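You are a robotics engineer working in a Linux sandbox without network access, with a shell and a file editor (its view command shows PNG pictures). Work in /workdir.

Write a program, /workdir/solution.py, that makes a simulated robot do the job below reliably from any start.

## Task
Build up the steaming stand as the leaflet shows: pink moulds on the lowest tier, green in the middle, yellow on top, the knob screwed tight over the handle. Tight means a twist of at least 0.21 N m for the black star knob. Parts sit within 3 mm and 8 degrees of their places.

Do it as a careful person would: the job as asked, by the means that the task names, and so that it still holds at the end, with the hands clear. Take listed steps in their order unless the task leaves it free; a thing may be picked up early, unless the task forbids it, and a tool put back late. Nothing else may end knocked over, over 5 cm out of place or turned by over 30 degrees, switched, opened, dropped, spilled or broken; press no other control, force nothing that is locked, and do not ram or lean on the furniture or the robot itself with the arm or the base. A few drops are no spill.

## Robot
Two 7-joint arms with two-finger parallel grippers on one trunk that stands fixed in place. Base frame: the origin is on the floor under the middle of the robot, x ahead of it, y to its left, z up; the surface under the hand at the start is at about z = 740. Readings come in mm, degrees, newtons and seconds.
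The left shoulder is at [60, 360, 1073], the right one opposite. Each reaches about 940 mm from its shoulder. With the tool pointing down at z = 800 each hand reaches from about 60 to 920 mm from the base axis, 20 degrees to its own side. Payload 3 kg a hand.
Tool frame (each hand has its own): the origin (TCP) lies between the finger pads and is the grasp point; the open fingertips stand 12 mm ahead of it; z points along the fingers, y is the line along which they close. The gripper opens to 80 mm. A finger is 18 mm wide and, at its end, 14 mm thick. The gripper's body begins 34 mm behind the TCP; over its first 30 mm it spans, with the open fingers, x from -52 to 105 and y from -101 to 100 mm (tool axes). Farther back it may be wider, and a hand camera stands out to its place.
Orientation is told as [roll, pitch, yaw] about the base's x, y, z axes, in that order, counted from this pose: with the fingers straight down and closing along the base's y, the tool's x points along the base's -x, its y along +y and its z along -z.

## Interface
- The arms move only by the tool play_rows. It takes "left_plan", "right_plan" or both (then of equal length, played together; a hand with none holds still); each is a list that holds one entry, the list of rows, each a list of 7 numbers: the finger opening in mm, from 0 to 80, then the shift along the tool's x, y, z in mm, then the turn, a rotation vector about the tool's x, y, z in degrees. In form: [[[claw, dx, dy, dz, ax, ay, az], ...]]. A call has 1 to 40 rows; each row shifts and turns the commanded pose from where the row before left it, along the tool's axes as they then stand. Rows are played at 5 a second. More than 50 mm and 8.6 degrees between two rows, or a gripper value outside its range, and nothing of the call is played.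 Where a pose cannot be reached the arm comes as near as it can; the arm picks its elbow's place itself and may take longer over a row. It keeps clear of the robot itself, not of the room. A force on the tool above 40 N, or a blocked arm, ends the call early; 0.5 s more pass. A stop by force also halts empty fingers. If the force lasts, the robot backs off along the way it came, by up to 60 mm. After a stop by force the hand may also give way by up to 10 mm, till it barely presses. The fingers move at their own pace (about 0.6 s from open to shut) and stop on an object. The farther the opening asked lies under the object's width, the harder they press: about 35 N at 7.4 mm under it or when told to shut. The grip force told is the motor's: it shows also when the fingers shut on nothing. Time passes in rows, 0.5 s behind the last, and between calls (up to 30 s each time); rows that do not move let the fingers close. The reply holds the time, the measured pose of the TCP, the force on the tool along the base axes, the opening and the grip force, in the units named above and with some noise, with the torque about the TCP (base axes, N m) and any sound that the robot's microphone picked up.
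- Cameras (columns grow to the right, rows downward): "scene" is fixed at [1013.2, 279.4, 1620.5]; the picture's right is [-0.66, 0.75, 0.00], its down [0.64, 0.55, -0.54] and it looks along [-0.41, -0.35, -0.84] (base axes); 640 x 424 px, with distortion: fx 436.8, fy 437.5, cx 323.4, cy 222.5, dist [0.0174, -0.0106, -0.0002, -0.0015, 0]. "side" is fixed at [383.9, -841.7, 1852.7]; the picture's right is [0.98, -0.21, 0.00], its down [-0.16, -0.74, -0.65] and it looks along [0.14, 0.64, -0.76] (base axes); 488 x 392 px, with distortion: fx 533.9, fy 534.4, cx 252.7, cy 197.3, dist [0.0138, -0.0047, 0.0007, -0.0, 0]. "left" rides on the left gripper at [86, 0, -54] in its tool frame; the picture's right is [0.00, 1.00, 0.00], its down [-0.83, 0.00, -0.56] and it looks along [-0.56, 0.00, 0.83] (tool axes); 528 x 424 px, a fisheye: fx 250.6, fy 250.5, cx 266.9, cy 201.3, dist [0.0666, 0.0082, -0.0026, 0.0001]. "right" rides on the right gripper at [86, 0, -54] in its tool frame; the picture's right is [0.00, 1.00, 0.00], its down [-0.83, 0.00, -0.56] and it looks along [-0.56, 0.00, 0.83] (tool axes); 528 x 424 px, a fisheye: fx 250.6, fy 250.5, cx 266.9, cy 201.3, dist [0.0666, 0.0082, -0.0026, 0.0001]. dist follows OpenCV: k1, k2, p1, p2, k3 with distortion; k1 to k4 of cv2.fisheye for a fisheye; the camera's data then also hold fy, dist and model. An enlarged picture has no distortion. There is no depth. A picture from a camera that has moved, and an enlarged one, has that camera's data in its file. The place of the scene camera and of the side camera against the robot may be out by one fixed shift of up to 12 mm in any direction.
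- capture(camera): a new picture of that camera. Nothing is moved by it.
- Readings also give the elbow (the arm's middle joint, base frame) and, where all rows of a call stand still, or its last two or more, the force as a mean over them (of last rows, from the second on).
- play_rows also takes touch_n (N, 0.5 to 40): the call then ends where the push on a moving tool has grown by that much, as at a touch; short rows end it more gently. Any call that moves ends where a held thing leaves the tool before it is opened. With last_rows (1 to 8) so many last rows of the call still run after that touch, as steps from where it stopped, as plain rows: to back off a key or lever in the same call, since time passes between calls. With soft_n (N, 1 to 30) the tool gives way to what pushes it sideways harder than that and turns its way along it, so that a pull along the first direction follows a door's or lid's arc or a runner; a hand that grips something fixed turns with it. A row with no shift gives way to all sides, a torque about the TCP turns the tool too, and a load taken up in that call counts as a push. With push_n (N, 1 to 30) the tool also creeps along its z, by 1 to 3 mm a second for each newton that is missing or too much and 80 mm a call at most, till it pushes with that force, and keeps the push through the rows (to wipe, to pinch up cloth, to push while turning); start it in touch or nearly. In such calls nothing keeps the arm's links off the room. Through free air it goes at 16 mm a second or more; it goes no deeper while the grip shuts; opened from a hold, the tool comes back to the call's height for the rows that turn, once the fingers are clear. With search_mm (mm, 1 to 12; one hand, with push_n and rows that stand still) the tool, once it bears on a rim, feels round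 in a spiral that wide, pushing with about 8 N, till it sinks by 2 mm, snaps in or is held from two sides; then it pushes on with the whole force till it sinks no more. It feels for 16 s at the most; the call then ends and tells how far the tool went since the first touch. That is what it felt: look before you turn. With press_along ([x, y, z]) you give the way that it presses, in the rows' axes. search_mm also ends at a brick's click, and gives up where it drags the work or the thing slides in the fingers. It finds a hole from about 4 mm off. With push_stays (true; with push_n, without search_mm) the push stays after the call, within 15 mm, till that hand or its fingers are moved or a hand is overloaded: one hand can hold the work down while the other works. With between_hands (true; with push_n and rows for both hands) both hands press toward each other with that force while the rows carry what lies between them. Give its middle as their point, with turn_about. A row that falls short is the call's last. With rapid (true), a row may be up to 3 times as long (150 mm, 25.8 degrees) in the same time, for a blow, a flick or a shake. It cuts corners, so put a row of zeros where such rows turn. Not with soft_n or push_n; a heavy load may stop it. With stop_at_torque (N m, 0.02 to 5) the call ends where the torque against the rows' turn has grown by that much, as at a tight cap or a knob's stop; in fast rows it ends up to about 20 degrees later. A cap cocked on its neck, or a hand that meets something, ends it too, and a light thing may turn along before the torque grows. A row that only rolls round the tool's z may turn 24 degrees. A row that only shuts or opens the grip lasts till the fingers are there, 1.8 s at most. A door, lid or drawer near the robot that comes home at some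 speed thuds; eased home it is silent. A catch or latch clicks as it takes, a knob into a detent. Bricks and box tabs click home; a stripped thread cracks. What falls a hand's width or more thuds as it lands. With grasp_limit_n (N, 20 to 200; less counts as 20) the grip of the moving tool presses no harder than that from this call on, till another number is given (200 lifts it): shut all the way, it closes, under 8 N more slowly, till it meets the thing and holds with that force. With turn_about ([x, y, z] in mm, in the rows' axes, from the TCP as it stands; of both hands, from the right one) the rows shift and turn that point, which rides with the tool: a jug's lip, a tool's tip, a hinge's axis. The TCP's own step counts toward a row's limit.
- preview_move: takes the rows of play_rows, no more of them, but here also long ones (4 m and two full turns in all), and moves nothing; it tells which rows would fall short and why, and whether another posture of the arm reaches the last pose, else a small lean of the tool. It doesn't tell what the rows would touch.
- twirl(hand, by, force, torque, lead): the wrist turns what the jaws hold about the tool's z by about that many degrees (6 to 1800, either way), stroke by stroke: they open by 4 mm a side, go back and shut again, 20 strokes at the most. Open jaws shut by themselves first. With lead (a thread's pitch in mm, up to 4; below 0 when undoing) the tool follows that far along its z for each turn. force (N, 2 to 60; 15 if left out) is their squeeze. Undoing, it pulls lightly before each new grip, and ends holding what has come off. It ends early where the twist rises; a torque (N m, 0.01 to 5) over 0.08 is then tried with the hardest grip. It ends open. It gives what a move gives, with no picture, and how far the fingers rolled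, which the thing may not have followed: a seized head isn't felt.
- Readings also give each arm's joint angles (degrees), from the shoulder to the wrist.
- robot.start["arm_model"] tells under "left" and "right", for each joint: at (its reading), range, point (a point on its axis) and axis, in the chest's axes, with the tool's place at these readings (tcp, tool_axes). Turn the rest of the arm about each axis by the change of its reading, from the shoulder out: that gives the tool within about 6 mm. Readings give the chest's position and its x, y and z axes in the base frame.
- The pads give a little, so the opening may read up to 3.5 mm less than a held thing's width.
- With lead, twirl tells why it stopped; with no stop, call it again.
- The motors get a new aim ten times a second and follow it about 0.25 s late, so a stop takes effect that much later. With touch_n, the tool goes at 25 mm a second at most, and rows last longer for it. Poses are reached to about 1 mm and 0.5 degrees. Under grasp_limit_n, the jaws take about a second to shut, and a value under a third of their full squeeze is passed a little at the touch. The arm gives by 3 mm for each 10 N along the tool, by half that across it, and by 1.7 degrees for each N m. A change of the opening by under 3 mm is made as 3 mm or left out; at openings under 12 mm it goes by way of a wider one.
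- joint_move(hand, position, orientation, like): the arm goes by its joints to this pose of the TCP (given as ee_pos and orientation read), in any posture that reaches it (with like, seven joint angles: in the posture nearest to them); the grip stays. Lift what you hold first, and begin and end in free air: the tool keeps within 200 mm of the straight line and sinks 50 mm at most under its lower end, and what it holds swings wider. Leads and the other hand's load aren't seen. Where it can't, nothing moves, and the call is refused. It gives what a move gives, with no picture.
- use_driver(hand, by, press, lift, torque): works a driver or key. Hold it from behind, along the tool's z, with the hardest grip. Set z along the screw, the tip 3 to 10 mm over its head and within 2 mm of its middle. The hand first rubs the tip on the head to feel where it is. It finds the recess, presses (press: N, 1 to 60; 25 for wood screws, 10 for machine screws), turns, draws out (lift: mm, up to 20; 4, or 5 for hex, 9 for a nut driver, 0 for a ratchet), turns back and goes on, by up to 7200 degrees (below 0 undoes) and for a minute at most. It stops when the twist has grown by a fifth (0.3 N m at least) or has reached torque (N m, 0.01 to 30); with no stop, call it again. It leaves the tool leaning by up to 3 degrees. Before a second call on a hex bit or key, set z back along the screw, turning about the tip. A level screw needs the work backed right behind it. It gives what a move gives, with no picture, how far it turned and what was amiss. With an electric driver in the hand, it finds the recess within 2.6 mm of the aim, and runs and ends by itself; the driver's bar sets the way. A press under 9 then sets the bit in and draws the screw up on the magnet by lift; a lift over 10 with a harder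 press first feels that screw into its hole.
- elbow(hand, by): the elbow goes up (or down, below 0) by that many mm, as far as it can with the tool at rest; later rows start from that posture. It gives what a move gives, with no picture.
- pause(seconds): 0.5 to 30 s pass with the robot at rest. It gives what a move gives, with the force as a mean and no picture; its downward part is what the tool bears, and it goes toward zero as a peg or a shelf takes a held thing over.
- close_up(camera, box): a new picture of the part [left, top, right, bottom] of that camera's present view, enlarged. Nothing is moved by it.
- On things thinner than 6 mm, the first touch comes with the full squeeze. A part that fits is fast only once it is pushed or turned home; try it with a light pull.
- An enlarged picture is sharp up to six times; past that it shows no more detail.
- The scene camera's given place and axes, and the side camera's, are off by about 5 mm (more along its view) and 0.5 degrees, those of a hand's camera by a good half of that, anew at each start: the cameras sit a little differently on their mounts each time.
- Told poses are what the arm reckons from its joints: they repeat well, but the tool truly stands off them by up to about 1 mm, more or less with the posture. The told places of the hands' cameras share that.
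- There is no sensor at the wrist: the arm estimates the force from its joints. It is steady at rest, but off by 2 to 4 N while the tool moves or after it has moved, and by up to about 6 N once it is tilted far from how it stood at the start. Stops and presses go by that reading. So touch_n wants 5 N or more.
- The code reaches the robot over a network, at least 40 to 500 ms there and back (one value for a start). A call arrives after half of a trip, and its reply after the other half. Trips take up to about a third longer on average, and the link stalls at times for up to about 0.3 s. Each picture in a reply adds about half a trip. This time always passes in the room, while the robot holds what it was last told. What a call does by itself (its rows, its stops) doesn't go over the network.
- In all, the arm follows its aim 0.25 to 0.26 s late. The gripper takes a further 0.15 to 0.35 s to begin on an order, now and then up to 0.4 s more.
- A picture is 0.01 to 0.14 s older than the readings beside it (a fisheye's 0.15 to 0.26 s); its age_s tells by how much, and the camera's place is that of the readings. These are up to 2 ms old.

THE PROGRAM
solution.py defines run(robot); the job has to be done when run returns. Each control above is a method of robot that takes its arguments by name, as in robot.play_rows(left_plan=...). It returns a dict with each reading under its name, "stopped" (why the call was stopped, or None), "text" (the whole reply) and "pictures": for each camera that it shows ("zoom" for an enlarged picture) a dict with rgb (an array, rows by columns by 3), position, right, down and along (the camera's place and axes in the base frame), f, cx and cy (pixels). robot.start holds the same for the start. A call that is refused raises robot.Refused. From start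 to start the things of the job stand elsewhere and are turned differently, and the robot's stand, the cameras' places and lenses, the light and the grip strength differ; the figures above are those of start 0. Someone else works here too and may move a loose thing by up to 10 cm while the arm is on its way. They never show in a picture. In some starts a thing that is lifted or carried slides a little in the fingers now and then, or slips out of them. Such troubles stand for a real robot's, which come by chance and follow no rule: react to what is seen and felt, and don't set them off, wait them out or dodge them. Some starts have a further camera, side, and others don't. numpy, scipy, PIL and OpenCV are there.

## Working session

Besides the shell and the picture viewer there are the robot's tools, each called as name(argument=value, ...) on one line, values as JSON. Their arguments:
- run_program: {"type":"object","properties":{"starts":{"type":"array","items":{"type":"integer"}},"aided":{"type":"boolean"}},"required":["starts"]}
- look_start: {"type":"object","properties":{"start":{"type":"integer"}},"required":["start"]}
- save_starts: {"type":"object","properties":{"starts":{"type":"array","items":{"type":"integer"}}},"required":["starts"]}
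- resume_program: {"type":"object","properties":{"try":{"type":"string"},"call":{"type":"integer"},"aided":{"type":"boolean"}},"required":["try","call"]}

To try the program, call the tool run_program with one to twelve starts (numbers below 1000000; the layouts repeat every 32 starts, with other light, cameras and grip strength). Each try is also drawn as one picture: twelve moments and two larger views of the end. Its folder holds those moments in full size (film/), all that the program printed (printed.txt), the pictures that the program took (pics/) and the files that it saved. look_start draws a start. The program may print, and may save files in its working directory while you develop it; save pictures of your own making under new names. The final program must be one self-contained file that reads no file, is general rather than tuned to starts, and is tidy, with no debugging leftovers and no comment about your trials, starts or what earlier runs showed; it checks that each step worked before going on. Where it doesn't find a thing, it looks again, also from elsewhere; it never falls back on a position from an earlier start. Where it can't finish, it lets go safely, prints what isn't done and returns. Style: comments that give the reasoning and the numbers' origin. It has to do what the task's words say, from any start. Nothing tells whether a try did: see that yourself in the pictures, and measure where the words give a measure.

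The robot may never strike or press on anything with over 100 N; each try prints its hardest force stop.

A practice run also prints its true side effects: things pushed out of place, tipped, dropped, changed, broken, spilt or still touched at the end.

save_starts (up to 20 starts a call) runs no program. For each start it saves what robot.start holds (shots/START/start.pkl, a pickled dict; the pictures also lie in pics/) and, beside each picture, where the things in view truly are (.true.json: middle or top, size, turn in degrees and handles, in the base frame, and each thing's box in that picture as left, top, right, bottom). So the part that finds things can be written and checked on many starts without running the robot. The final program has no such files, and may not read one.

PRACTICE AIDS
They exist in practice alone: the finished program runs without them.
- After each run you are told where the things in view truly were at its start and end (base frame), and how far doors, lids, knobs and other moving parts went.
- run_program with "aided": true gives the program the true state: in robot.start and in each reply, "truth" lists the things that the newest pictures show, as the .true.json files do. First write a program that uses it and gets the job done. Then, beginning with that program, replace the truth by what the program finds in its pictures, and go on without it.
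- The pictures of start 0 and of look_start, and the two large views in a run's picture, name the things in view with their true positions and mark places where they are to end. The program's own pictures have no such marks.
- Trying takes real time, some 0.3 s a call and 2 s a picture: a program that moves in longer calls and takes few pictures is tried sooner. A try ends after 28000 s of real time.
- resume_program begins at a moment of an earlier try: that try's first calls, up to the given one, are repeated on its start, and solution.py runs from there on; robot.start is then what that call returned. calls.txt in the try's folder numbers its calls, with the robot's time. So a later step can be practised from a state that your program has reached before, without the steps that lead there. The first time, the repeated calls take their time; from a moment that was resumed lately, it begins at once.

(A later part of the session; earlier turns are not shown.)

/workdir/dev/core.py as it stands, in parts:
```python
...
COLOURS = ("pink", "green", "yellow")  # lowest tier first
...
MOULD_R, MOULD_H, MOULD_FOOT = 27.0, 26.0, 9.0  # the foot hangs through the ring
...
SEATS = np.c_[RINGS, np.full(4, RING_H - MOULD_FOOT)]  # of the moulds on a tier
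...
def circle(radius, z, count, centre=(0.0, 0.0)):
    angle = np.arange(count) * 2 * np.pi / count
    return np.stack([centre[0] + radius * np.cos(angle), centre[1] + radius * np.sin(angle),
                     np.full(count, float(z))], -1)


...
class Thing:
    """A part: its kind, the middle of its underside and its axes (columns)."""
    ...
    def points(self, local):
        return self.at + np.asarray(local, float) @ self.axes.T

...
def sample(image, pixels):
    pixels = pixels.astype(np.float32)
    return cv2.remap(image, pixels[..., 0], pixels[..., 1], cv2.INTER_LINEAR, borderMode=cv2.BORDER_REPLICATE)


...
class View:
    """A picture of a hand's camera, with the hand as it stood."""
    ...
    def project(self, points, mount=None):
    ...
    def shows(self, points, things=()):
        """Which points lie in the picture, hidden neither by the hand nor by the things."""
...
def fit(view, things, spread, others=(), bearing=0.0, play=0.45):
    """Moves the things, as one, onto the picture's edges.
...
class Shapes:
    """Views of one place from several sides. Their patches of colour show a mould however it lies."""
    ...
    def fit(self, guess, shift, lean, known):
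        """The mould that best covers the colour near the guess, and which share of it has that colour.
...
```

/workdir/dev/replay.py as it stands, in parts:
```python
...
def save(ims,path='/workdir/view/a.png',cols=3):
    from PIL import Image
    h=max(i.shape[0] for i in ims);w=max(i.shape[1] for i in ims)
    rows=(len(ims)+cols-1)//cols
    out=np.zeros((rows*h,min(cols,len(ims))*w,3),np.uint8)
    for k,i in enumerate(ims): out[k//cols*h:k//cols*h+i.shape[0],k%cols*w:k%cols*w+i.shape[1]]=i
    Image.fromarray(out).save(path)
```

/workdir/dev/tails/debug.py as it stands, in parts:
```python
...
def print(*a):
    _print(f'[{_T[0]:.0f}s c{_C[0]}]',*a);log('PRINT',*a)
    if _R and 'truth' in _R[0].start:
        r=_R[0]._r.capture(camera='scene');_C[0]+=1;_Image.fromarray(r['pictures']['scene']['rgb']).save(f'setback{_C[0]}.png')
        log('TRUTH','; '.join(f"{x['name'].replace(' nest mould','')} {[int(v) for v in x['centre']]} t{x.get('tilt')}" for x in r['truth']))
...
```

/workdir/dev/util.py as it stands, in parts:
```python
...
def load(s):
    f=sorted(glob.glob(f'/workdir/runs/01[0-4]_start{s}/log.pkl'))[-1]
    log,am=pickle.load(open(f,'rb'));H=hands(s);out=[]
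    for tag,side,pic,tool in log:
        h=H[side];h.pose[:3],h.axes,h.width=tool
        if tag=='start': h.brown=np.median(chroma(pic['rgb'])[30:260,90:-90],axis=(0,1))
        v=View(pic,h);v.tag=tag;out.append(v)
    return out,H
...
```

```bash
cd /workdir; cat dev/fake.py; cat dev/dry.sh
```

```text
"""Kinematic dry run of the whole job with vision stubbed."""
import sys;sys.path.insert(0,'/workdir/dev')
import core,time,pickle,traceback
from util import *
class R:
    class Refused(Exception): pass
def dry(s,seed=0,verbose=False,jitter=0):
    rng=np.random.default_rng(1000*seed+s)
    r=R();r.start=pickle.load(open(f'/workdir/shots/{s}/start.pkl','rb'))
    J=Job(r);W=truth(s)
    J.stand=[t for t in W if t.kind=='post']+[t for t in W if t.kind=='tier' and t.at[2]>745]
    J.loose=[t for t in W if t not in J.stand]
    def free(t,at): return clearance(np.array([[at]]),np.abs(t.moved(np.zeros(3)).cylinders()[:,:2]).max()*1.42+t.cylinders()[:,2].max() if t.kind!='post' else 88,np.vstack([o.cylinders() for o in J.others(t,*(J.stand if t.kind=='post' else []))]))[0]
    for (kind,col),n in J.missing().items():
        for _ in range(n):
            t=Thing(kind,np.zeros(3),turn(z=rng.uniform(0,360)),col)
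            while True:
                at=np.r_[rng.uniform(360,800 if kind=='knob' else 870),rng.uniform(-410,150),TABLE]
                if free(t,at)>25: break
            t.at=at;J.loose.append(t)
    if jitter:
        for t in [J.stand[0]]+list(rng.choice(J.loose,3,replace=False)):
            for _ in range(30):
                a=rng.uniform(0,7);at=t.at+rng.uniform(30,100)*np.r_[np.cos(a),np.sin(a),0]
                if free(t,at)>10 and at[0]<885 and -430<at[1]<200:
                    if t.kind=='post': J.follow(t,t.moved(at,turn(z=rng.uniform(-15,15))@t.axes))
                    else: t.at=at
                    break
    rows=np.vstack([t.at for t in J.others()]);J.span=rows[:,1].min(),rows[:,1].max(),rows[:,0].max()
    S=dict(gap=99,slack=99,rows=0,ev=[],where='')
    def move(self,*goals,step=45.,**o):
        for g in goals:
            ch=g-self.pose;n=int(np.ceil(max(np.linalg.norm(ch[:3])/20,np.hypot(*ch[3:])/8,0.1)));S['rows']+=n/2+1
            P=np.linspace(self.pose,g,n+1)[1:]
            post,sl=self.arm.follow(self.joints,P[None]);self.joints=post[0,-1]
            obs=np.vstack([t.cylinders() for t in J.others(S.get('target'))])
            gap=self.gaps(P,post[0],hand_skin(self.claw if self.claw else self.width),obs).min()
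            if gap<S['gap']: S['gap']=gap;S['where']=S.get('step')+(f' {sys._getframe(1).f_code.co_name}/{sys._getframe(2).f_code.co_name}/{sys._getframe(3).f_code.co_name} {self.side} {np.round(P[0])} {np.round(g)}' if gap<0.5 else '')
            if verbose and sl[0]<4 and S.setdefault('n',0)<4: S['n']+=1;print('   slack',round(sl[0],1) if np.isfinite(sl[0]) else sl[0],S.get('step'),[sys._getframe(k).f_code.co_name for k in (1,2,3)],self.side,np.round(self.pose),np.round(g),np.round(post[0,0]),np.round(self.joints))
            S['slack']=min(S['slack'],sl[0])
            self.pose=g.copy();self.axes=tool_axes(g)
        if self.claw: self.width=self.claw
    def grip(self,o):
        self.claw=float(o);self.width=o or GRASPS[S['target'].kind].width-1.3
    Hand.move=move;Hand.grip=grip;Hand.look=lambda self,p=None:None
    core.find_near=lambda v,g,*a:g.moved(g.at+np.r_[rng.normal(0,0.8,2),0])
    def ffit(v,things,spread,others=(),bearing=0,play=0): return Fit(things,1,1)
    core.fit=ffit
    def held(self,h,v=None):
        p=h.carried();h.hold(p.moved(p.at+[rng.normal(0,.5),rng.normal(0,.5),-abs(rng.normal(0,1))*(v is not None or p.kind!='mould')],turn(*(tool_axes(h.pose)[:,1]*rng.normal(0,0.6)))@p.axes))
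    Job.see_held=held;Job.survey=lambda *a:None;Job.find_stand=lambda *a:None
    Job.see_stand=Job.search_stand=lambda *a,**k:True;core.seated=lambda *a,**k:True;core.sweep=lambda v,t,*a:t
    if not hasattr(Job,'_pick'): Job._pick=Job.pick
    def pick(self,h,t,g):
        S['target']=t;S['step']=t.name;S['ev'].append(f'{t.name[0]}{h.side[0].upper()}{np.degrees(np.arctan2(g.axes[0,2],-g.axes[2,2])):.0f}')
        Job._pick(self,h,t,g);S['target']=None
    Job.pick=pick
    def screw(self,h):
        pose=self.line_up(h);h.move(pose);self.stand.append(self.release(h))
    Job.screw_on=screw
    core.print=lambda *a:S['ev'].append('['+str(a[0])[9:]+']')
    t=time.time()
    Job.take_stock=lambda *a:None
    e=J.build();J.leave();res='FAIL '+str(e) if e else 'ok'
    print(s,res,f"gap {S['gap']:.1f} ({S['where']}) slack {S['slack']:.0f} rows {S['rows']:.0f} cpu {time.time()-t:.0f}",' '.join(S['ev']) if verbose or res!='ok' else [e for e in S['ev'] if e[0]=='['] or '',len(S['ev']),flush=True)
    return J
if __name__=='__main__':
    a=sys.argv[1:];seed=int(a[0]);S=[int(x) for x in a[1:]]
    for s in S: dry(s,seed,len(S)<5,seed>0)
#!/bin/bash
cd /workdir; export OMP_NUM_THREADS=1 OPENBLAS_NUM_THREADS=1
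python3 dev/fake.py $1 $(seq 0 2 31) > /tmp/d0.txt 2>&1 & python3 dev/fake.py $1 $(seq 1 2 31) > /tmp/d1.txt 2>&1; wait; cat /tmp/d0.txt /tmp/d1.txt | sort -n | cut -c1-330
```

```bash
cd /workdir; sed -n 570,720p runs/046_start17/log.txt | grep -vE "^fit|^shape|^view" | cut -c1-420 | head -90; ls runs/046_start17/*.png
```

```text
mould off [-0.46  1.55 45.18]
  play c606 left 5 {'touch_n': 7.0} -> [727.8   37.1  845.76 239.93  45.  ] w 52.9 F [ 1.5 -2.5  1.5] J [-6 67 37 63 10 69 71] 
   WATCH c607 BAD base [691.  -7.] -86.0 g1:dz11 t0 dyaw-92 | tier:z837 t0 y1
mould off [-0.24  0.25  9.77]
  play c608 left 5 {'touch_n': 7.0} -> [727.8   36.6  839.06 239.81  44.  ] w 52.9 F [ 0.6 -1.3 -0.3] J [-6 67 39 64  7 68 71] 
  play c609 left 9 {'touch_n': 7.0} -> [727.7   36.7  835.66 239.91  44.1 ] w 52.9 F [ 2.  -3.   1.6] J [-6 68 39 63  7 68 71] 
mould end [-0.    0.16 -0.36]
  play c610 left 1  -> [727.7   36.7  835.76 239.91  44.1 ] w 63.6 F [ 2.  -3.   1.8] J [-6 68 39 63  7 68 71] 
  play c611 left 1  -> [727.7   36.7  835.76 239.91  44.1 ] w 63.6 F [ 1.9 -3.   1.9] J [-6 68 39 63  7 68 71] 
  play c612 left 6  -> [728.3   36.5  891.16 239.85  44.2 ] w 63.6 F [ 1.9 -3.6 -0.3] J [-7 63 39 64  9 71 74] 
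   WATCH c613 base [691.  -7.] -86.0 tier:z837 t0 y1
seated green 0.94 1.0 1.0 0.36
seated green 0.82 1.0 1.0 0.81
seated green 0.97 1.0 1.0 0.32
== advance c613 t=1493
== pick c613 t=1493 left ('green mould', array([600.34, 238.32, 740.  ]))
  play c614 left 12  -> [602.5  238.5  820.06 179.82  44.8 ] w 63.6 F [ 2.3 -0.8 -0.4] J [-18  56  37  82 -18  95  23] 
   WATCH c615 base [691.  -7.] -86.0 tier:z837 t0 y1
  play c616 left 5  -> [602.1  238.6  806.86 179.89  45.  ] w 63.6 F [ 4.3 -2.2  2.4] J [-17  58  36  81 -18  95  24] 
  play c617 left 5 {'touch_n': 7.0} -> [602.6  238.   775.36 180.32  45.  ] w 63.6 F [ 2.2 -2.5  0.9] J [-16  61  35  80 -18  92  24] stopped in row 1 (left hand): TOUCH
PRINT Setback: the fingers met something on their way down to the green mould.
TRUTH steaming stand base [691, -7, 837] t0; pink [734, -45, 775] t0; pink [649, 30, 775] t0; pink [729, 35, 775] t0; pink [654, -50, 775] t0; steaming tier [680, -260, 763] t0; green [648, 29, 821] t0; green [734, -43, 821] t0; green [601, 238, 753] t0; green [728, 36, 821] t0; steaming tier [691, -7, 837] t0; yellow [379, 140, 753] t0; yellow [460, -120, 753] t0; yellow [500, 160, 753] t0; yellow [440, 39, 753] t0;
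== free_hands c618 t=1502
  play c619 left 9  -> [601.8  239.   995.36 180.48  45.1 ] w 63.6 F [ 3.1 -0.4  0.6] J [-20  43  41  78 -10 111  24] 
  play c620 left 12  -> [ 381.9   500.8  1050.86  179.6     0.1 ] w 79.9 F [ 3.8 -1.9 -0.4] J [-46 -37  22 154  14  62 -36] 
  play c621 right 23  -> [643.1   19.9  985.2  329.97  25.2 ] w 79.5 F [-0.7 -0.4 -1.9] J [ -2  36  49  96 -59  63 -80] 
   WATCH c622 base [691.  -7.] -86.0 tier:z837 t0 y1
   WATCH c623 base [691.  -7.] -86.0 tier:z837 t0 y1
== inspect c623 t=1515
  play c624 right 14  -> [762.3   63.5  978.7  404.88  14.5 ] w 79.5 F [-1.1 -0.2 -0.8] J [   1   65   60   57  -53   67 -177] 
   WATCH c625 base [691.  -7.] -86.0 tier:z837 t0 y1
  play c626 right 18  -> [ 782.2  -162.1   905.4   299.95  -14.8 ] w 79.5 F [-1.5 -0.1  0.3] J [-18  64  53  65 -33  73 -93] 
   WATCH c627 base [691.  -7.] -86.0 tier:z837 t0 y1
  play c628 right 14  -> [ 563.5 -134.6  904.2  225.3  -15.1] w 79.5 F [1.2 0.1 0.1] J [-30  19  51 136 -23  20  -7] 
   WATCH c629 base [691.  -7.] -86.0 tier:z837 t0 y1
  play c630 right 22  -> [536.2  83.6 904.7 150.  -15. ] w 79.5 F [-0.7 -1.4 -0.6] J [-80 -51 117 105  40  50  53] 
   WATCH c631 base [691.  -7.] -86.0 tier:z837 t0 y1
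   WATCH c632 base [691.  -7.] -86.0 tier:z837 t0 y1
   AROUND shapes632 [(44, 33), (-59, 62), (-135, 62), (149, 62)] 
  play c633 right 28  -> [641.4   21.2  984.6  329.96  25.1 ] w 79.5 F [ 0.   1.4 -1.8] J [-108  -32  140  100   -4   45 -109] 
   WATCH c634 base [691.  -7.] -86.0 tier:z837 t0 y1
== advance c634 t=1546
== pick c634 t=1546 left ('green mould', array([599.98, 238.52, 740.  ]))
  play c635 right 24  -> [ 379.1 -500.1 1049.   180.    -0.1] w 79.5 F [ 0.   1.2 -0.6] J [-146   56  129  152  -42   76   12] 
  play c636 left 14  -> [603.6  239.8  820.16 180.14  52.8 ] w 63.6 F [ 3.3 -0.7  1.3] J [-14  62  35  71 -16 107  23] 
   WATCH c637 base [691.  -7.] -86.0 tier:z837 t0 y1
  play c638 left 5  -> [602.1  238.8  805.56 180.1   53.  ] w 63.6 F [ 2.  -0.6  0.9] J [-13  64  34  70 -16 106  23] 
  play c639 left 5 {'touch_n': 7.0} -> [603.   238.1  780.96 180.12  53.  ] w 63.6 F [ 0.4 -1.5 -0.4] J [-12  66  33  68 -16 104  22] stopped in row 1 (left hand): TOUCH
PRINT Setback: the fingers met something on their way down to the green mould.
TRUTH steaming stand base [691, -7, 837] t0; pink [734, -45, 775] t0; pink [649, 30, 775] t0; pink [729, 35, 775] t0; pink [654, -50, 775] t0; steaming tier [680, -260, 763] t0; green [648, 29, 821] t0; green [734, -43, 821] t0; green [601, 238, 753] t0; green [728, 36, 821] t0; steaming tier [691, -7, 837] t0; yellow [379, 140, 753] t0; yellow [460, -120, 753] t0; yellow [500, 160, 753] t0; yellow [440, 39, 753] t0;
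== free_hands c640 t=1563
  play c641 left 9  -> [602.1  239.6  995.16 180.1   53.  ] w 63.6 F [ 3.4 -1.1 -0.1] J [-15  49  38  68  -8 122  25] 
  play c642 right 5  -> [ 380.1 -500.6 1049.9  180.     0.2] w 79.5 F [-0.3  0.9 -0.1] J [-146   56  129  152  -42   76   12] 
  play c643 right 5  -> [ 380.1 -500.6 1049.9  180.     0.2] w 79.5 F [-0.3  0.9 -0.1] J [-146   56  129  152  -42   76   12] 
   CALL joint_move {'hand': 'right', 'position': [380.0, -500.0, 1050.0], 'orientation': [0, 0, 0], 'like': [-8.083443157642318, -35.799798517170075, -14.930687628890482, 154.83924923791113, -9.976738064428893, 60.41192582124656, -15.313735208384232]} | None | 
  play c645 left 12  -> [ 381.    500.   1049.36  179.9    -0.  ] w 79.9 F [ 0.9 -3.2 -1.3] J [-44 -36  20 154  14  61 -35] 
  play c646 left 5  -> [ 381.1   500.   1049.36  179.9    -0.  ] w 79.9 F [ 1.  -3.2 -1.2] J [-44 -36  20 154  14  61 -35] 
   CALL joint_move {'hand': 'left', 'position': [380.0, 500.0, 1050.0], 'orientation': [0, 0, 0], 'like': [-9.540387962635775, -35.571348946918434, -13.518870648739508, 154.8580582816636, -9.009769852352276, 60.267332077859926, -16.11618916842275]} | None | 
  play c648 right 18  -> [677.2  -3.1 984.8 284.9  25.1] w 79.5 F [-1.2 -1.6 -1.2] J [ 29  41  10  71 -30  80 -59] 
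   WATCH c649 base [691.  -7.] -86.0 tier:z837 t0 y1
   WATCH c650 base [691.  -7.] -86.0 tier:z837 t0 y1
== inspect c650 t=1590
  play c651 right 20  -> [762.1   63.7  979.8  405.07  15.  ] w 79.5 F [-1.6 -1.5  1.2] J [  10   56   37   60  -31   59 -183] 
   WATCH c652 base [691.  -7.] -86.0 tier:z837 t0 y1
  play c653 right 18  -> [ 781.6 -162.4  903.8  300.1  -15.2] w 79.5 F [-0.1  1.8  0.4] J [  -3   53   24   66   -5   68 -105] 
   WATCH c654 base [691.  -7.] -86.0 tier:z837 t0 y1
  play c655 right 14  -> [ 564.   -133.9   904.3   225.27  -15.2 ] w 79.5 F [ 0.9 -0.8  0.9] J [  7  12  16 136   7  18 -29] 
   WATCH c656 base [691.  -7.] -86.0 tier:z837 t0 y1
  play c657 right 18  -> [537.3   83.2  904.5  149.65 -14.9 ] w 79.5 F [ 0.1  0.6 -0.4] J [ 45  28   0 106 -21  44  91] 
   WATCH c658 base [691.  -7.] -86.0 tier:z837 t0 y1
   WATCH c659 base [691.  -7.] -86.0 tier:z837 t0 y1
   AROUND shapes659 [(44, 32), (-60, 63), (-135, 62), (149, 62)] 
  play c660 right 26  -> [678.4  -3.6 984.6 285.1  25. ] w 79.5 F [ 0.7 -0.3 -2.4] J [ 26  42  16  71 -34  81 -58] 
   WATCH c661 base [691.  -7.] -86.0 tier:z837 t0 y1
== advance c661 t=1621
== pick c661 t=1621 left ('green mould', array([599.87, 238.44, 740.  ]))
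  play c662 right 18  -> [ 378.9 -499.6 1049.5  179.9   -0. ] w 79.5 F [ 0.1  2.3 -0.2] J [-15 -35  -8 155  -5  60 -19] 
  play c663 left 14  -> [601.2  238.7  819.46 179.95  45.  ] w 63.6 F [ 2.3 -0.5  0.4] J [ 7 49  4 82  5 93  9] 
   WATCH c664 base [691.  -7.] -86.0 tier:z837 t0 y1
  play c665 left 5  -> [602.2  238.   806.76 179.97  45.2 ] w 63.6 F [ 2.8 -0.8  1.6] J [ 7 50  4 82  5 93  9] 
  play c666 left 5 {'touch_n': 7.0} -> [601.5  238.4  776.16 179.97  45.2 ] w 63.6 F [ 1.8 -0.9  0.5] J [ 7 54  4 80  5 90  9] stopped in row 1 (left hand): TOUCH
PRINT Setback: the fingers met something on their way down to the green mould.
TRUTH steaming stand base [691, -7, 837] t0; pink [734, -45, 775] t0; pink [649, 30, 775] t0; pink [729, 35, 775] t0; pink [654, -50, 775] t0; steaming tier [680, -260, 763] t0; green [648, 29, 821] t0; green [734, -43, 821] t0; green [601, 238, 753] t0; green [728, 36, 821] t0; steaming tier [691, -7, 837] t0; yellow [379, 140, 753] t0; yellow [460, -120, 753] t0; yellow [500, 160, 753] t0; yellow [440, 39, 753] t0;
== free_hands c667 t=1637
  play c668 left 9  -> [600.3  238.9  995.26 180.04  45.  ] w 63.6 F [ 1.5 -2.4 -1.2] J [  6  35   4  79   6 110  11] 
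  play c669 left 12  -> [ 379.6   499.   1049.86  180.1    -0.1 ] w 79.9 F [ 2.8 -1.5  0.9] J [-10 -36 -13 155  -9  60 -16] 
  play c670 right 29  -> [667.9   18.6  984.6  374.98  25.  ] w 79.5 F [-1.9 -1.  -0.8] J [  15   26   18  105  -30   29 -141] 
   WATCH c671 base [691.  -7.] -86.0 tier:z837 t0 y1
   WATCH c672 base [691.  -7.] -86.0 tier:z837 t0 y1
== inspect c672 t=1650
runs/046_start17/film.png
runs/046_start17/setback1021.png
runs/046_start17/setback618.png
runs/046_start17/setback640.png
runs/046_start17/setback667.png
runs/046_start17/setback776.png
```

View /workdir/runs/046_start17/setback618.png

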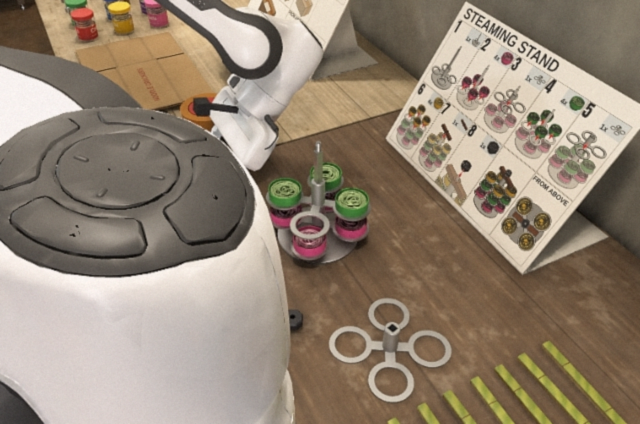

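```bash
cd /workdir; grep -n "TRUTH" runs/046_start17/log.txt | head -1 | cut -c1-1500; sed -n 610,620p runs/046_start17/calls.txt | cut -c1-300; cat shots/17/pics/*scene*.true.json | python3 -c "
import json,sys
d=json.load(sys.stdin)
for x in (d if isinstance(d,list) else d.get('things',d)): print(x['name'],x.get('centre'),x.get('size'))
" | head -40
```

```text
601:TRUTH steaming stand base [691, -7, 837] t0; pink [734, -45, 775] t0; pink [649, 30, 775] t0; pink [729, 35, 775] t0; pink [654, -50, 775] t0; steaming tier [680, -260, 763] t0; green [648, 29, 821] t0; green [734, -43, 821] t0; green [601, 238, 753] t0; green [728, 36, 821] t0; steaming tier [691, -7, 837] t0; yellow [379, 140, 753] t0; yellow [460, -120, 753] t0; yellow [500, 160, 753] t0; yellow [440, 39, 753] t0; wooden lifting handle [360, -79, 747] t0
610 1489.4 s play_rows
611 1490.5 s play_rows
612 1492.6 s play_rows
613 1493.0 s close_up
614 1497.1 s play_rows
615 1497.5 s close_up
616 1499.7 s play_rows
617 1502.3 s play_rows
618 1502.7 s capture
619 1505.8 s play_rows
620 1509.2 s play_rows
steaming stand base [665.0, -23.0, 837.0] [142.0, 142.0, 195.0]
pink nest mould [555.0, 140.0, 753.0] [54.0, 54.0, 26.0]
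pink nest mould [462.0, -235.0, 753.0] [54.0, 54.0, 26.0]
pink nest mould [718.0, 205.0, 753.0] [54.0, 54.0, 26.0]
pink nest mould [549.0, -280.0, 753.0] [54.0, 54.0, 26.0]
steaming tier [833.0, 74.0, 763.0] [142.0, 142.0, 46.0]
green nest mould [428.0, 115.0, 753.0] [54.0, 54.0, 26.0]
green nest mould [463.0, 9.0, 753.0] [54.0, 54.0, 26.0]
green nest mould [640.0, -166.0, 753.0] [54.0, 54.0, 26.0]
green nest mould [855.0, 243.0, 753.0] [54.0, 54.0, 26.0]
steaming tier [856.0, -162.0, 763.0] [142.0, 142.0, 46.0]
yellow nest mould [494.0, 218.0, 753.0] [54.0, 54.0, 26.0]
yellow nest mould [633.0, -267.0, 753.0] [54.0, 54.0, 26.0]
yellow nest mould [841.0, -292.0, 753.0] [54.0, 54.0, 26.0]
yellow nest mould [679.0, 118.0, 753.0] [54.0, 54.0, 26.0]
wooden lifting handle [549.0, -39.0, 747.0] [110.0, 26.0, 14.0]
```

```bash
cd /workdir; ls shots/17/pics; ls runs/046_start17/pics | sed -n 1,5p; ls runs/046_start17/pics | wc -l; python3 - <<'EOF'
from PIL import Image
import glob
fs=sorted(glob.glob('/workdir/shots/17/pics/*.png'))
ims=[Image.open(f).convert('RGB') for f in fs]
W=sum(i.width for i in ims[:2]);H=ims[0].height*2
o=Image.new('RGB',(1280,860))
for k,i in enumerate(ims): o.paste(i,(640*(k%2),430*(k//2)))
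o.save('/tmp/m.png');print(fs)
EOF
```

```text
000_left.json
000_left.png
000_left.true.json
000_right.json
000_right.png
000_right.true.json
000_scene.json
000_scene.png
000_scene.true.json
000_side.json
000_side.png
000_side.true.json
1004_zoom.json
1004_zoom.png
1005_zoom.json
1005_zoom.png
1012_zoom.json
482
['/workdir/shots/17/pics/000_left.png', '/workdir/shots/17/pics/000_right.png', '/workdir/shots/17/pics/000_scene.png', '/workdir/shots/17/pics/000_side.png']
```

View /tmp/m.png

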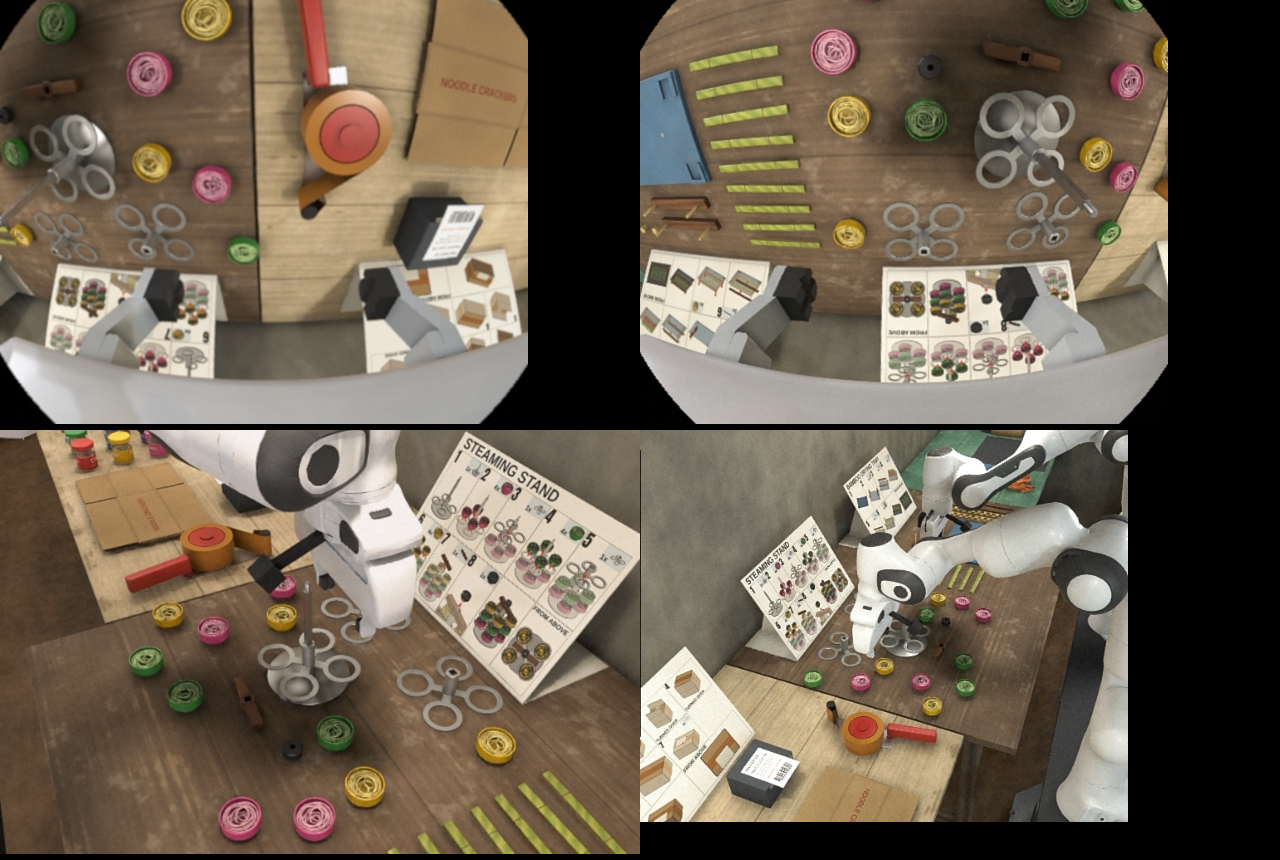

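```bash
cd /workdir; cp -r dev/src dev/bak/src_c11; ls runs/04[56]*/shapes*.pkl | wc -l; cat dev/util.py | head -60; cat dev/replay.py | head -40
```

```text
31
import sys,pickle,json,glob,time
sys.path.insert(0,'/workdir/dev')
from core import *
from PIL import Image
np.set_printoptions(suppress=True,precision=2,linewidth=170)
class FR: pass
def truth_world(T):
    out=[]
    for t in T:
        n=t['name'];at=np.r_[t['centre'][:2],TABLE]
        if 'mould' in n: out.append(Thing('mould',at,colour=n.split()[0]))
        elif 'tier' in n: out.append(Thing('tier',at,turn(z=t['yaw'])))
        elif 'base' in n: out+=[Thing('post',at,turn(z=t['yaw'])),Thing('tier',at+[0,0,LOWEST_TIER],turn(z=t['yaw']))]
        elif 'handle' in n: out.append(Thing('handle',at,turn(z=t['yaw'])))
    return out
def truth(s): return truth_world(json.load(open(f'/workdir/shots/{s}/truth.json')))
def hands(s):
    r=FR();r.start=pickle.load(open(f'/workdir/shots/{s%32}/start.pkl','rb'))
    return {h:Hand(r,h) for h in ('left','right')}
def load(s):
    f=sorted(glob.glob(f'/workdir/runs/01[0-4]_start{s}/log.pkl'))[-1]
    log,am=pickle.load(open(f,'rb'));H=hands(s);out=[]
    for tag,side,pic,tool in log:
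        h=H[side];h.pose[:3],h.axes,h.width=tool
        if tag=='start': h.brown=np.median(chroma(pic['rgb'])[30:260,90:-90],axis=(0,1))
        v=View(pic,h);v.tag=tag;out.append(v)
    return out,H
def draw(v,P,s=2,col=(255,0,0),im=None,gamma=0.75):
    if im is None:
        im=cv2.resize(v.rgb,None,fx=s,fy=s,interpolation=cv2.INTER_CUBIC);im=(255*(im/255.)**gamma).astype(np.uint8)
    if len(P):
      for u,w in v.project(np.array(P)):
        if abs(u)<3000 and abs(w)<3000: cv2.circle(im,(int(((u+.5)*s-.5)*8),int(((w+.5)*s-.5)*8)),8,col,-1,cv2.LINE_AA,3)
    return im
def mont(ims,cols,out='/workdir/view/a.png'):
    h=max(i.shape[0] for i in ims);w=max(i.shape[1] for i in ims);L=[]
    for i in ims:
        if i.ndim==2: i=np.dstack([i]*3)
        c=np.zeros((h,w,3),np.uint8);c[:i.shape[0],:i.shape[1]]=i;L.append(c)
    while len(L)%cols: L.append(L[0]*0)
    Image.fromarray(np.vstack([np.hstack(L[k:k+cols]) for k in range(0,len(L),cols)])).save(out)
def label(im,t,y=14):
    cv2.putText(im,t,(4,y),0,0.5,(255,255,0),1,cv2.LINE_AA);return im
import sys,pickle,numpy as np,cv2
sys.path.insert(0,'/workdir/dev')
from core import *
import core
np.set_printoptions(suppress=True,precision=2,linewidth=170)
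class H: pass
def replay(path):
    pic,tool,side,mount,bias,brown,things,spread,others,bearing=pickle.load(open(path,'rb'))
    h=H();h.side=side;h.mount=mount;h.bias=bias;h.brown=brown;h.pose=np.r_[tool[0],0,0];h.axes=tool[1];h.width=tool[2]
    v=View(pic,h)
    return v,[Thing(*t) for t in things],spread,[Thing(*t) for t in others],bearing
def over(v,things,others=None,scale=2,box=None,text='',pts=None):
    im=(255*(v.rgb/255.)**0.6).astype(np.uint8)
    im=cv2.resize(im,None,fx=scale,fy=scale,interpolation=cv2.INTER_CUBIC)
    P=v.outline(things,others)[0] if pts is None else pts
    for u,w in (v.project(P)+0.5)*scale-0.5:
        if abs(u)<5000 and abs(w)<5000: cv2.circle(im,(int(u*8),int(w*8)),10,(0,255,255),-1,cv2.LINE_AA,3)
    if box is not None:
        l,t,r,b=[int(x*scale) for x in box];im=im[t:b,l:r].copy()
    cv2.putText(im,text,(4,18),0,0.55,(255,255,0),1,cv2.LINE_AA)
    return im
def save(ims,path='/workdir/view/a.png',cols=3):
    from PIL import Image
    h=max(i.shape[0] for i in ims);w=max(i.shape[1] for i in ims)
    rows=(len(ims)+cols-1)//cols
    out=np.zeros((rows*h,min(cols,len(ims))*w,3),np.uint8)
    for k,i in enumerate(ims): out[k//cols*h:k//cols*h+i.shape[0],k%cols*w:k%cols*w+i.shape[1]]=i
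    Image.fromarray(out).save(path)
```

```bash
cd /workdir; cat > dev/t_shapes.py <<'EOF'
import sys,pickle,glob
sys.path.insert(0,'/workdir/dev')
from core import *
import core
np.set_printoptions(suppress=True,precision=2,linewidth=170)
class H: pass
def loadS(p):
    D=pickle.load(open(p,'rb'));V=[]
    for pic,tool in D['views']:
        h=H();h.side,h.mount,h.bias,h.brown=D['hand'];h.pose=np.r_[tool[0],0,0];h.axes=tool[1];h.width=tool[2]
        V.append(View(pic,h))
    return D,Shapes(V,D['middle'],D['reach'])
def coil(view,mould):
    rings = mould.points(np.stack([circle(radius, MOULD_H - 3, 36) for radius in np.arange(6, 20, 1.75)]))
    return np.abs(np.diff(sample(view.tone, view.project(rings)).mean(2), axis=0)).mean()
if __name__=='__main__':
  for p in sorted(glob.glob('/workdir/runs/04[56]*/shapes*.pkl')):
    D,S=loadS(p)
    if D['reach']<100: continue
    stand=[Thing(*t) for t in D['stand']];loose=[Thing(*t) for t in D['loose']]
    tiers=[t for t in stand if t.kind=='tier'];col=COLOURS[len(tiers)-1]
    print(p.split('runs/')[1],col,len(stand))
    for at in tiers[-1].points(SEATS):
        seat=Thing('mould',at,colour=col)
        known=[t for t in stand+loose if t.colour!=col or np.linalg.norm(t.at-at)>30]
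        m,share=S.fit(seat,4,10,known)
        T=[x for x in D['truth'] if 'mould' in x['name'] and np.linalg.norm(np.array(x['centre'])-seat.waist)<25]
        if share<0.4 and not T: continue
        o=[]
        for v in S.views:
            sight=(v.eye-m.waist)@m.axes[:,2]/np.linalg.norm(v.eye-m.waist)
            o.append(f"{sight:.2f}/{v.shows(m.points(circle(18,MOULD_H+3,8)),known).mean():.1f}/{coil(v,m):.2f}")
        print(f"   sh {share:.2f} lean {m.lean:4.1f} dz {(m.waist-seat.waist)[2]:4.1f}",' '.join(o),[(int(x['centre'][2]),x['tilt']) for x in T])
EOF
python3 dev/t_shapes.py | head -90
```

```text
046_start17/shapes1020.pkl yellow 18
   sh 0.99 lean  1.5 dz  0.5 0.38/0.6/0.16 0.47/1.0/0.23 0.38/0.5/0.13 0.69/0.1/0.12 [(867, 0)]
   sh 0.97 lean  0.2 dz -0.0 0.31/0.6/0.16 0.36/0.5/0.18 0.45/1.0/0.27 0.79/0.6/0.24 [(867, 0)]
   sh 0.98 lean  0.9 dz -0.2 0.34/0.8/0.15 0.32/0.2/0.07 0.36/0.6/0.21 0.90/1.0/0.37 [(867, 0)]
   sh 0.99 lean  0.2 dz -0.1 0.44/1.0/0.27 0.36/0.5/0.14 0.31/0.0/0.08 0.80/0.2/0.18 [(867, 0)]
046_start17/shapes315.pkl yellow 16
   sh 0.99 lean 20.7 dz  5.4 0.92/1.0/0.40 0.50/1.0/0.28 0.13/0.4/0.08 -0.01/1.0/0.02 [(872, 22)]
   sh 0.99 lean  0.9 dz  0.3 0.78/1.0/0.39 0.31/0.8/0.16 0.36/1.0/0.23 0.44/1.0/0.21 [(867, 0)]
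   sh 0.98 lean  0.7 dz  0.3 0.71/0.9/0.28 0.39/1.0/0.22 0.46/1.0/0.25 0.37/1.0/0.20 [(867, 0)]
   sh 0.98 lean  2.0 dz  0.2 0.81/1.0/0.35 0.45/1.0/0.30 0.33/1.0/0.20 0.29/0.4/0.06 [(867, 0)]
046_start17/shapes345.pkl yellow 11
   sh 0.98 lean  1.5 dz  0.4 0.79/1.0/0.38 0.32/0.8/0.17 0.35/1.0/0.22 0.43/1.0/0.21 [(867, 0)]
   sh 0.97 lean  1.2 dz  0.3 0.70/0.9/0.27 0.39/1.0/0.22 0.46/1.0/0.25 0.37/1.0/0.20 [(867, 0)]
   sh 0.98 lean  0.7 dz  0.2 0.80/1.0/0.36 0.44/1.0/0.30 0.36/1.0/0.21 0.32/0.4/0.06 [(867, 0)]
046_start17/shapes401.pkl green 7
   sh 0.98 lean 22.1 dz  6.1 0.11/1.0/0.06 0.11/0.4/0.05 0.45/0.6/0.21 0.94/0.5/0.19 [(827, 22)]
   sh 0.97 lean 28.9 dz  6.6 -0.08/0.4/0.04 -0.12/0.4/0.04 0.48/1.0/0.28 0.87/0.4/0.21 [(827, 30)]
   sh 0.97 lean 13.4 dz  5.2 0.19/0.5/0.07 0.08/0.5/0.08 0.28/0.5/0.09 0.97/1.0/0.41 [(827, 16)]
046_start17/shapes429.pkl green 7
   sh 0.98 lean 21.7 dz  5.3 0.94/1.0/0.41 0.44/0.6/0.22 0.11/1.0/0.05 0.13/1.0/0.05 [(826, 22)]
   sh 0.98 lean 14.4 dz  5.1 0.98/1.0/0.43 0.27/1.0/0.14 0.07/0.4/0.08 0.19/1.0/0.10 [(826, 16)]
046_start17/shapes457.pkl green 7
   sh 0.96 lean 15.6 dz  4.1 0.16/1.0/0.08 0.05/0.5/0.07 0.28/1.0/0.14 0.98/1.0/0.42 [(826, 17)]
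046_start17/shapes485.pkl green 7
046_start17/shapes516.pkl green 7
046_start17/shapes632.pkl green 10
   sh 0.98 lean  0.3 dz  0.2 0.78/1.0/0.40 0.32/0.6/0.17 0.36/1.0/0.23 0.45/1.0/0.25 [(821, 0)]
   sh 0.97 lean  3.3 dz  0.1 0.82/1.0/0.41 0.46/1.0/0.27 0.31/1.0/0.22 0.28/0.4/0.08 [(821, 0)]
   sh 0.98 lean  0.8 dz  0.0 0.90/1.0/0.41 0.35/1.0/0.28 0.30/0.5/0.07 0.34/1.0/0.19 [(821, 0)]
046_start17/shapes659.pkl green 10
   sh 0.98 lean  0.9 dz  0.4 0.79/1.0/0.42 0.31/0.6/0.17 0.35/1.0/0.23 0.44/1.0/0.25 [(821, 0)]
   sh 0.97 lean  3.3 dz  0.2 0.82/1.0/0.42 0.44/1.0/0.28 0.30/1.0/0.22 0.28/0.4/0.07 [(821, 0)]
   sh 0.98 lean  0.7 dz  0.1 0.90/1.0/0.42 0.34/1.0/0.27 0.30/0.4/0.08 0.35/1.0/0.20 [(821, 0)]
046_start17/shapes681.pkl green 10
   sh 0.98 lean  0.4 dz  0.4 0.79/1.0/0.39 0.31/0.6/0.16 0.36/1.0/0.23 0.44/1.0/0.25 [(821, 0)]
   sh 0.97 lean  1.6 dz -0.1 0.80/1.0/0.40 0.46/1.0/0.29 0.34/1.0/0.23 0.29/0.5/0.09 [(821, 0)]
   sh 0.98 lean  0.8 dz -0.2 0.90/1.0/0.40 0.35/1.0/0.27 0.31/0.5/0.07 0.34/1.0/0.19 [(821, 0)]
046_start17/shapes709.pkl green 11
   sh 0.98 lean  0.4 dz  0.5 0.45/1.0/0.26 0.37/1.0/0.23 0.31/0.6/0.16 0.78/1.0/0.43 [(821, 0)]
   sh 0.98 lean  1.0 dz -0.1 0.39/1.0/0.20 0.46/1.0/0.33 0.38/1.0/0.25 0.71/0.5/0.17 [(821, 0)]
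   sh 0.98 lean  2.5 dz -0.0 0.28/0.5/0.09 0.33/1.0/0.24 0.46/1.0/0.29 0.81/1.0/0.41 [(821, 0)]
   sh 0.98 lean  0.9 dz  0.0 0.34/1.0/0.19 0.31/0.4/0.08 0.35/1.0/0.27 0.91/1.0/0.41 [(821, 0)]
046_start17/shapes789.pkl yellow 15
   sh 0.96 lean  9.8 dz  3.2 0.71/0.9/0.11 0.53/1.0/0.06 0.42/1.0/0.03 0.20/1.0/0.03 [(876, 180)]
   sh 0.99 lean  0.1 dz  0.0 0.79/1.0/0.37 0.45/1.0/0.26 0.36/1.0/0.19 0.31/0.5/0.16 [(867, 0)]
   sh 0.98 lean 28.4 dz  6.1 0.73/1.0/0.36 0.74/1.0/0.41 0.41/0.5/0.08 -0.02/1.0/0.02 [(873, 29)]
046_start17/shapes820.pkl yellow 13
   sh 0.22 lean 23.7 dz -0.8 0.97/0.8/0.08 0.19/0.2/0.04 -0.05/0.5/0.03 0.28/0.5/0.05 [(876, 180)]
   sh 0.98 lean  0.2 dz  0.1 0.90/1.0/0.35 0.35/1.0/0.17 0.31/0.5/0.07 0.35/1.0/0.16 [(867, 0)]
046_start17/shapes849.pkl yellow 12
   sh 0.96 lean  1.4 dz  0.0 0.33/1.0/0.15 0.30/0.5/0.07 0.36/1.0/0.18 0.91/1.0/0.36 [(866, 1)]
046_start17/shapes926.pkl yellow 16
   sh 0.97 lean  1.2 dz  0.5 0.77/1.0/0.34 0.31/0.5/0.12 0.38/1.0/0.18 0.46/1.0/0.20 [(867, 0)]
   sh 0.98 lean  1.0 dz  0.4 0.90/1.0/0.34 0.35/1.0/0.17 0.31/0.5/0.07 0.33/1.0/0.16 [(867, 0)]
   sh 0.97 lean  0.3 dz  0.0 0.79/1.0/0.35 0.45/1.0/0.19 0.37/1.0/0.17 0.31/0.5/0.09 [(867, 0)]
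   sh 0.97 lean  0.8 dz  0.1 0.70/0.9/0.34 0.37/0.9/0.15 0.46/1.0/0.22 0.39/1.0/0.20 [(867, 0)]
046_start17/shapes964.pkl yellow 17
   sh 0.99 lean  1.1 dz  0.3 0.38/0.9/0.22 0.47/1.0/0.24 0.38/0.8/0.22 0.70/0.6/0.25 [(867, 0)]
   sh 0.99 lean  0.5 dz -0.1 0.31/0.5/0.13 0.36/0.8/0.20 0.45/1.0/0.26 0.79/0.8/0.38 [(867, 0)]
   sh 0.98 lean  1.6 dz  0.1 0.35/1.0/0.17 0.34/0.4/0.07 0.37/1.0/0.24 0.89/1.0/0.35 [(867, 0)]
   sh 0.98 lean  1.0 dz  0.2 0.45/1.0/0.27 0.35/0.8/0.22 0.31/0.0/0.09 0.80/0.5/0.30 [(867, 0)]
```

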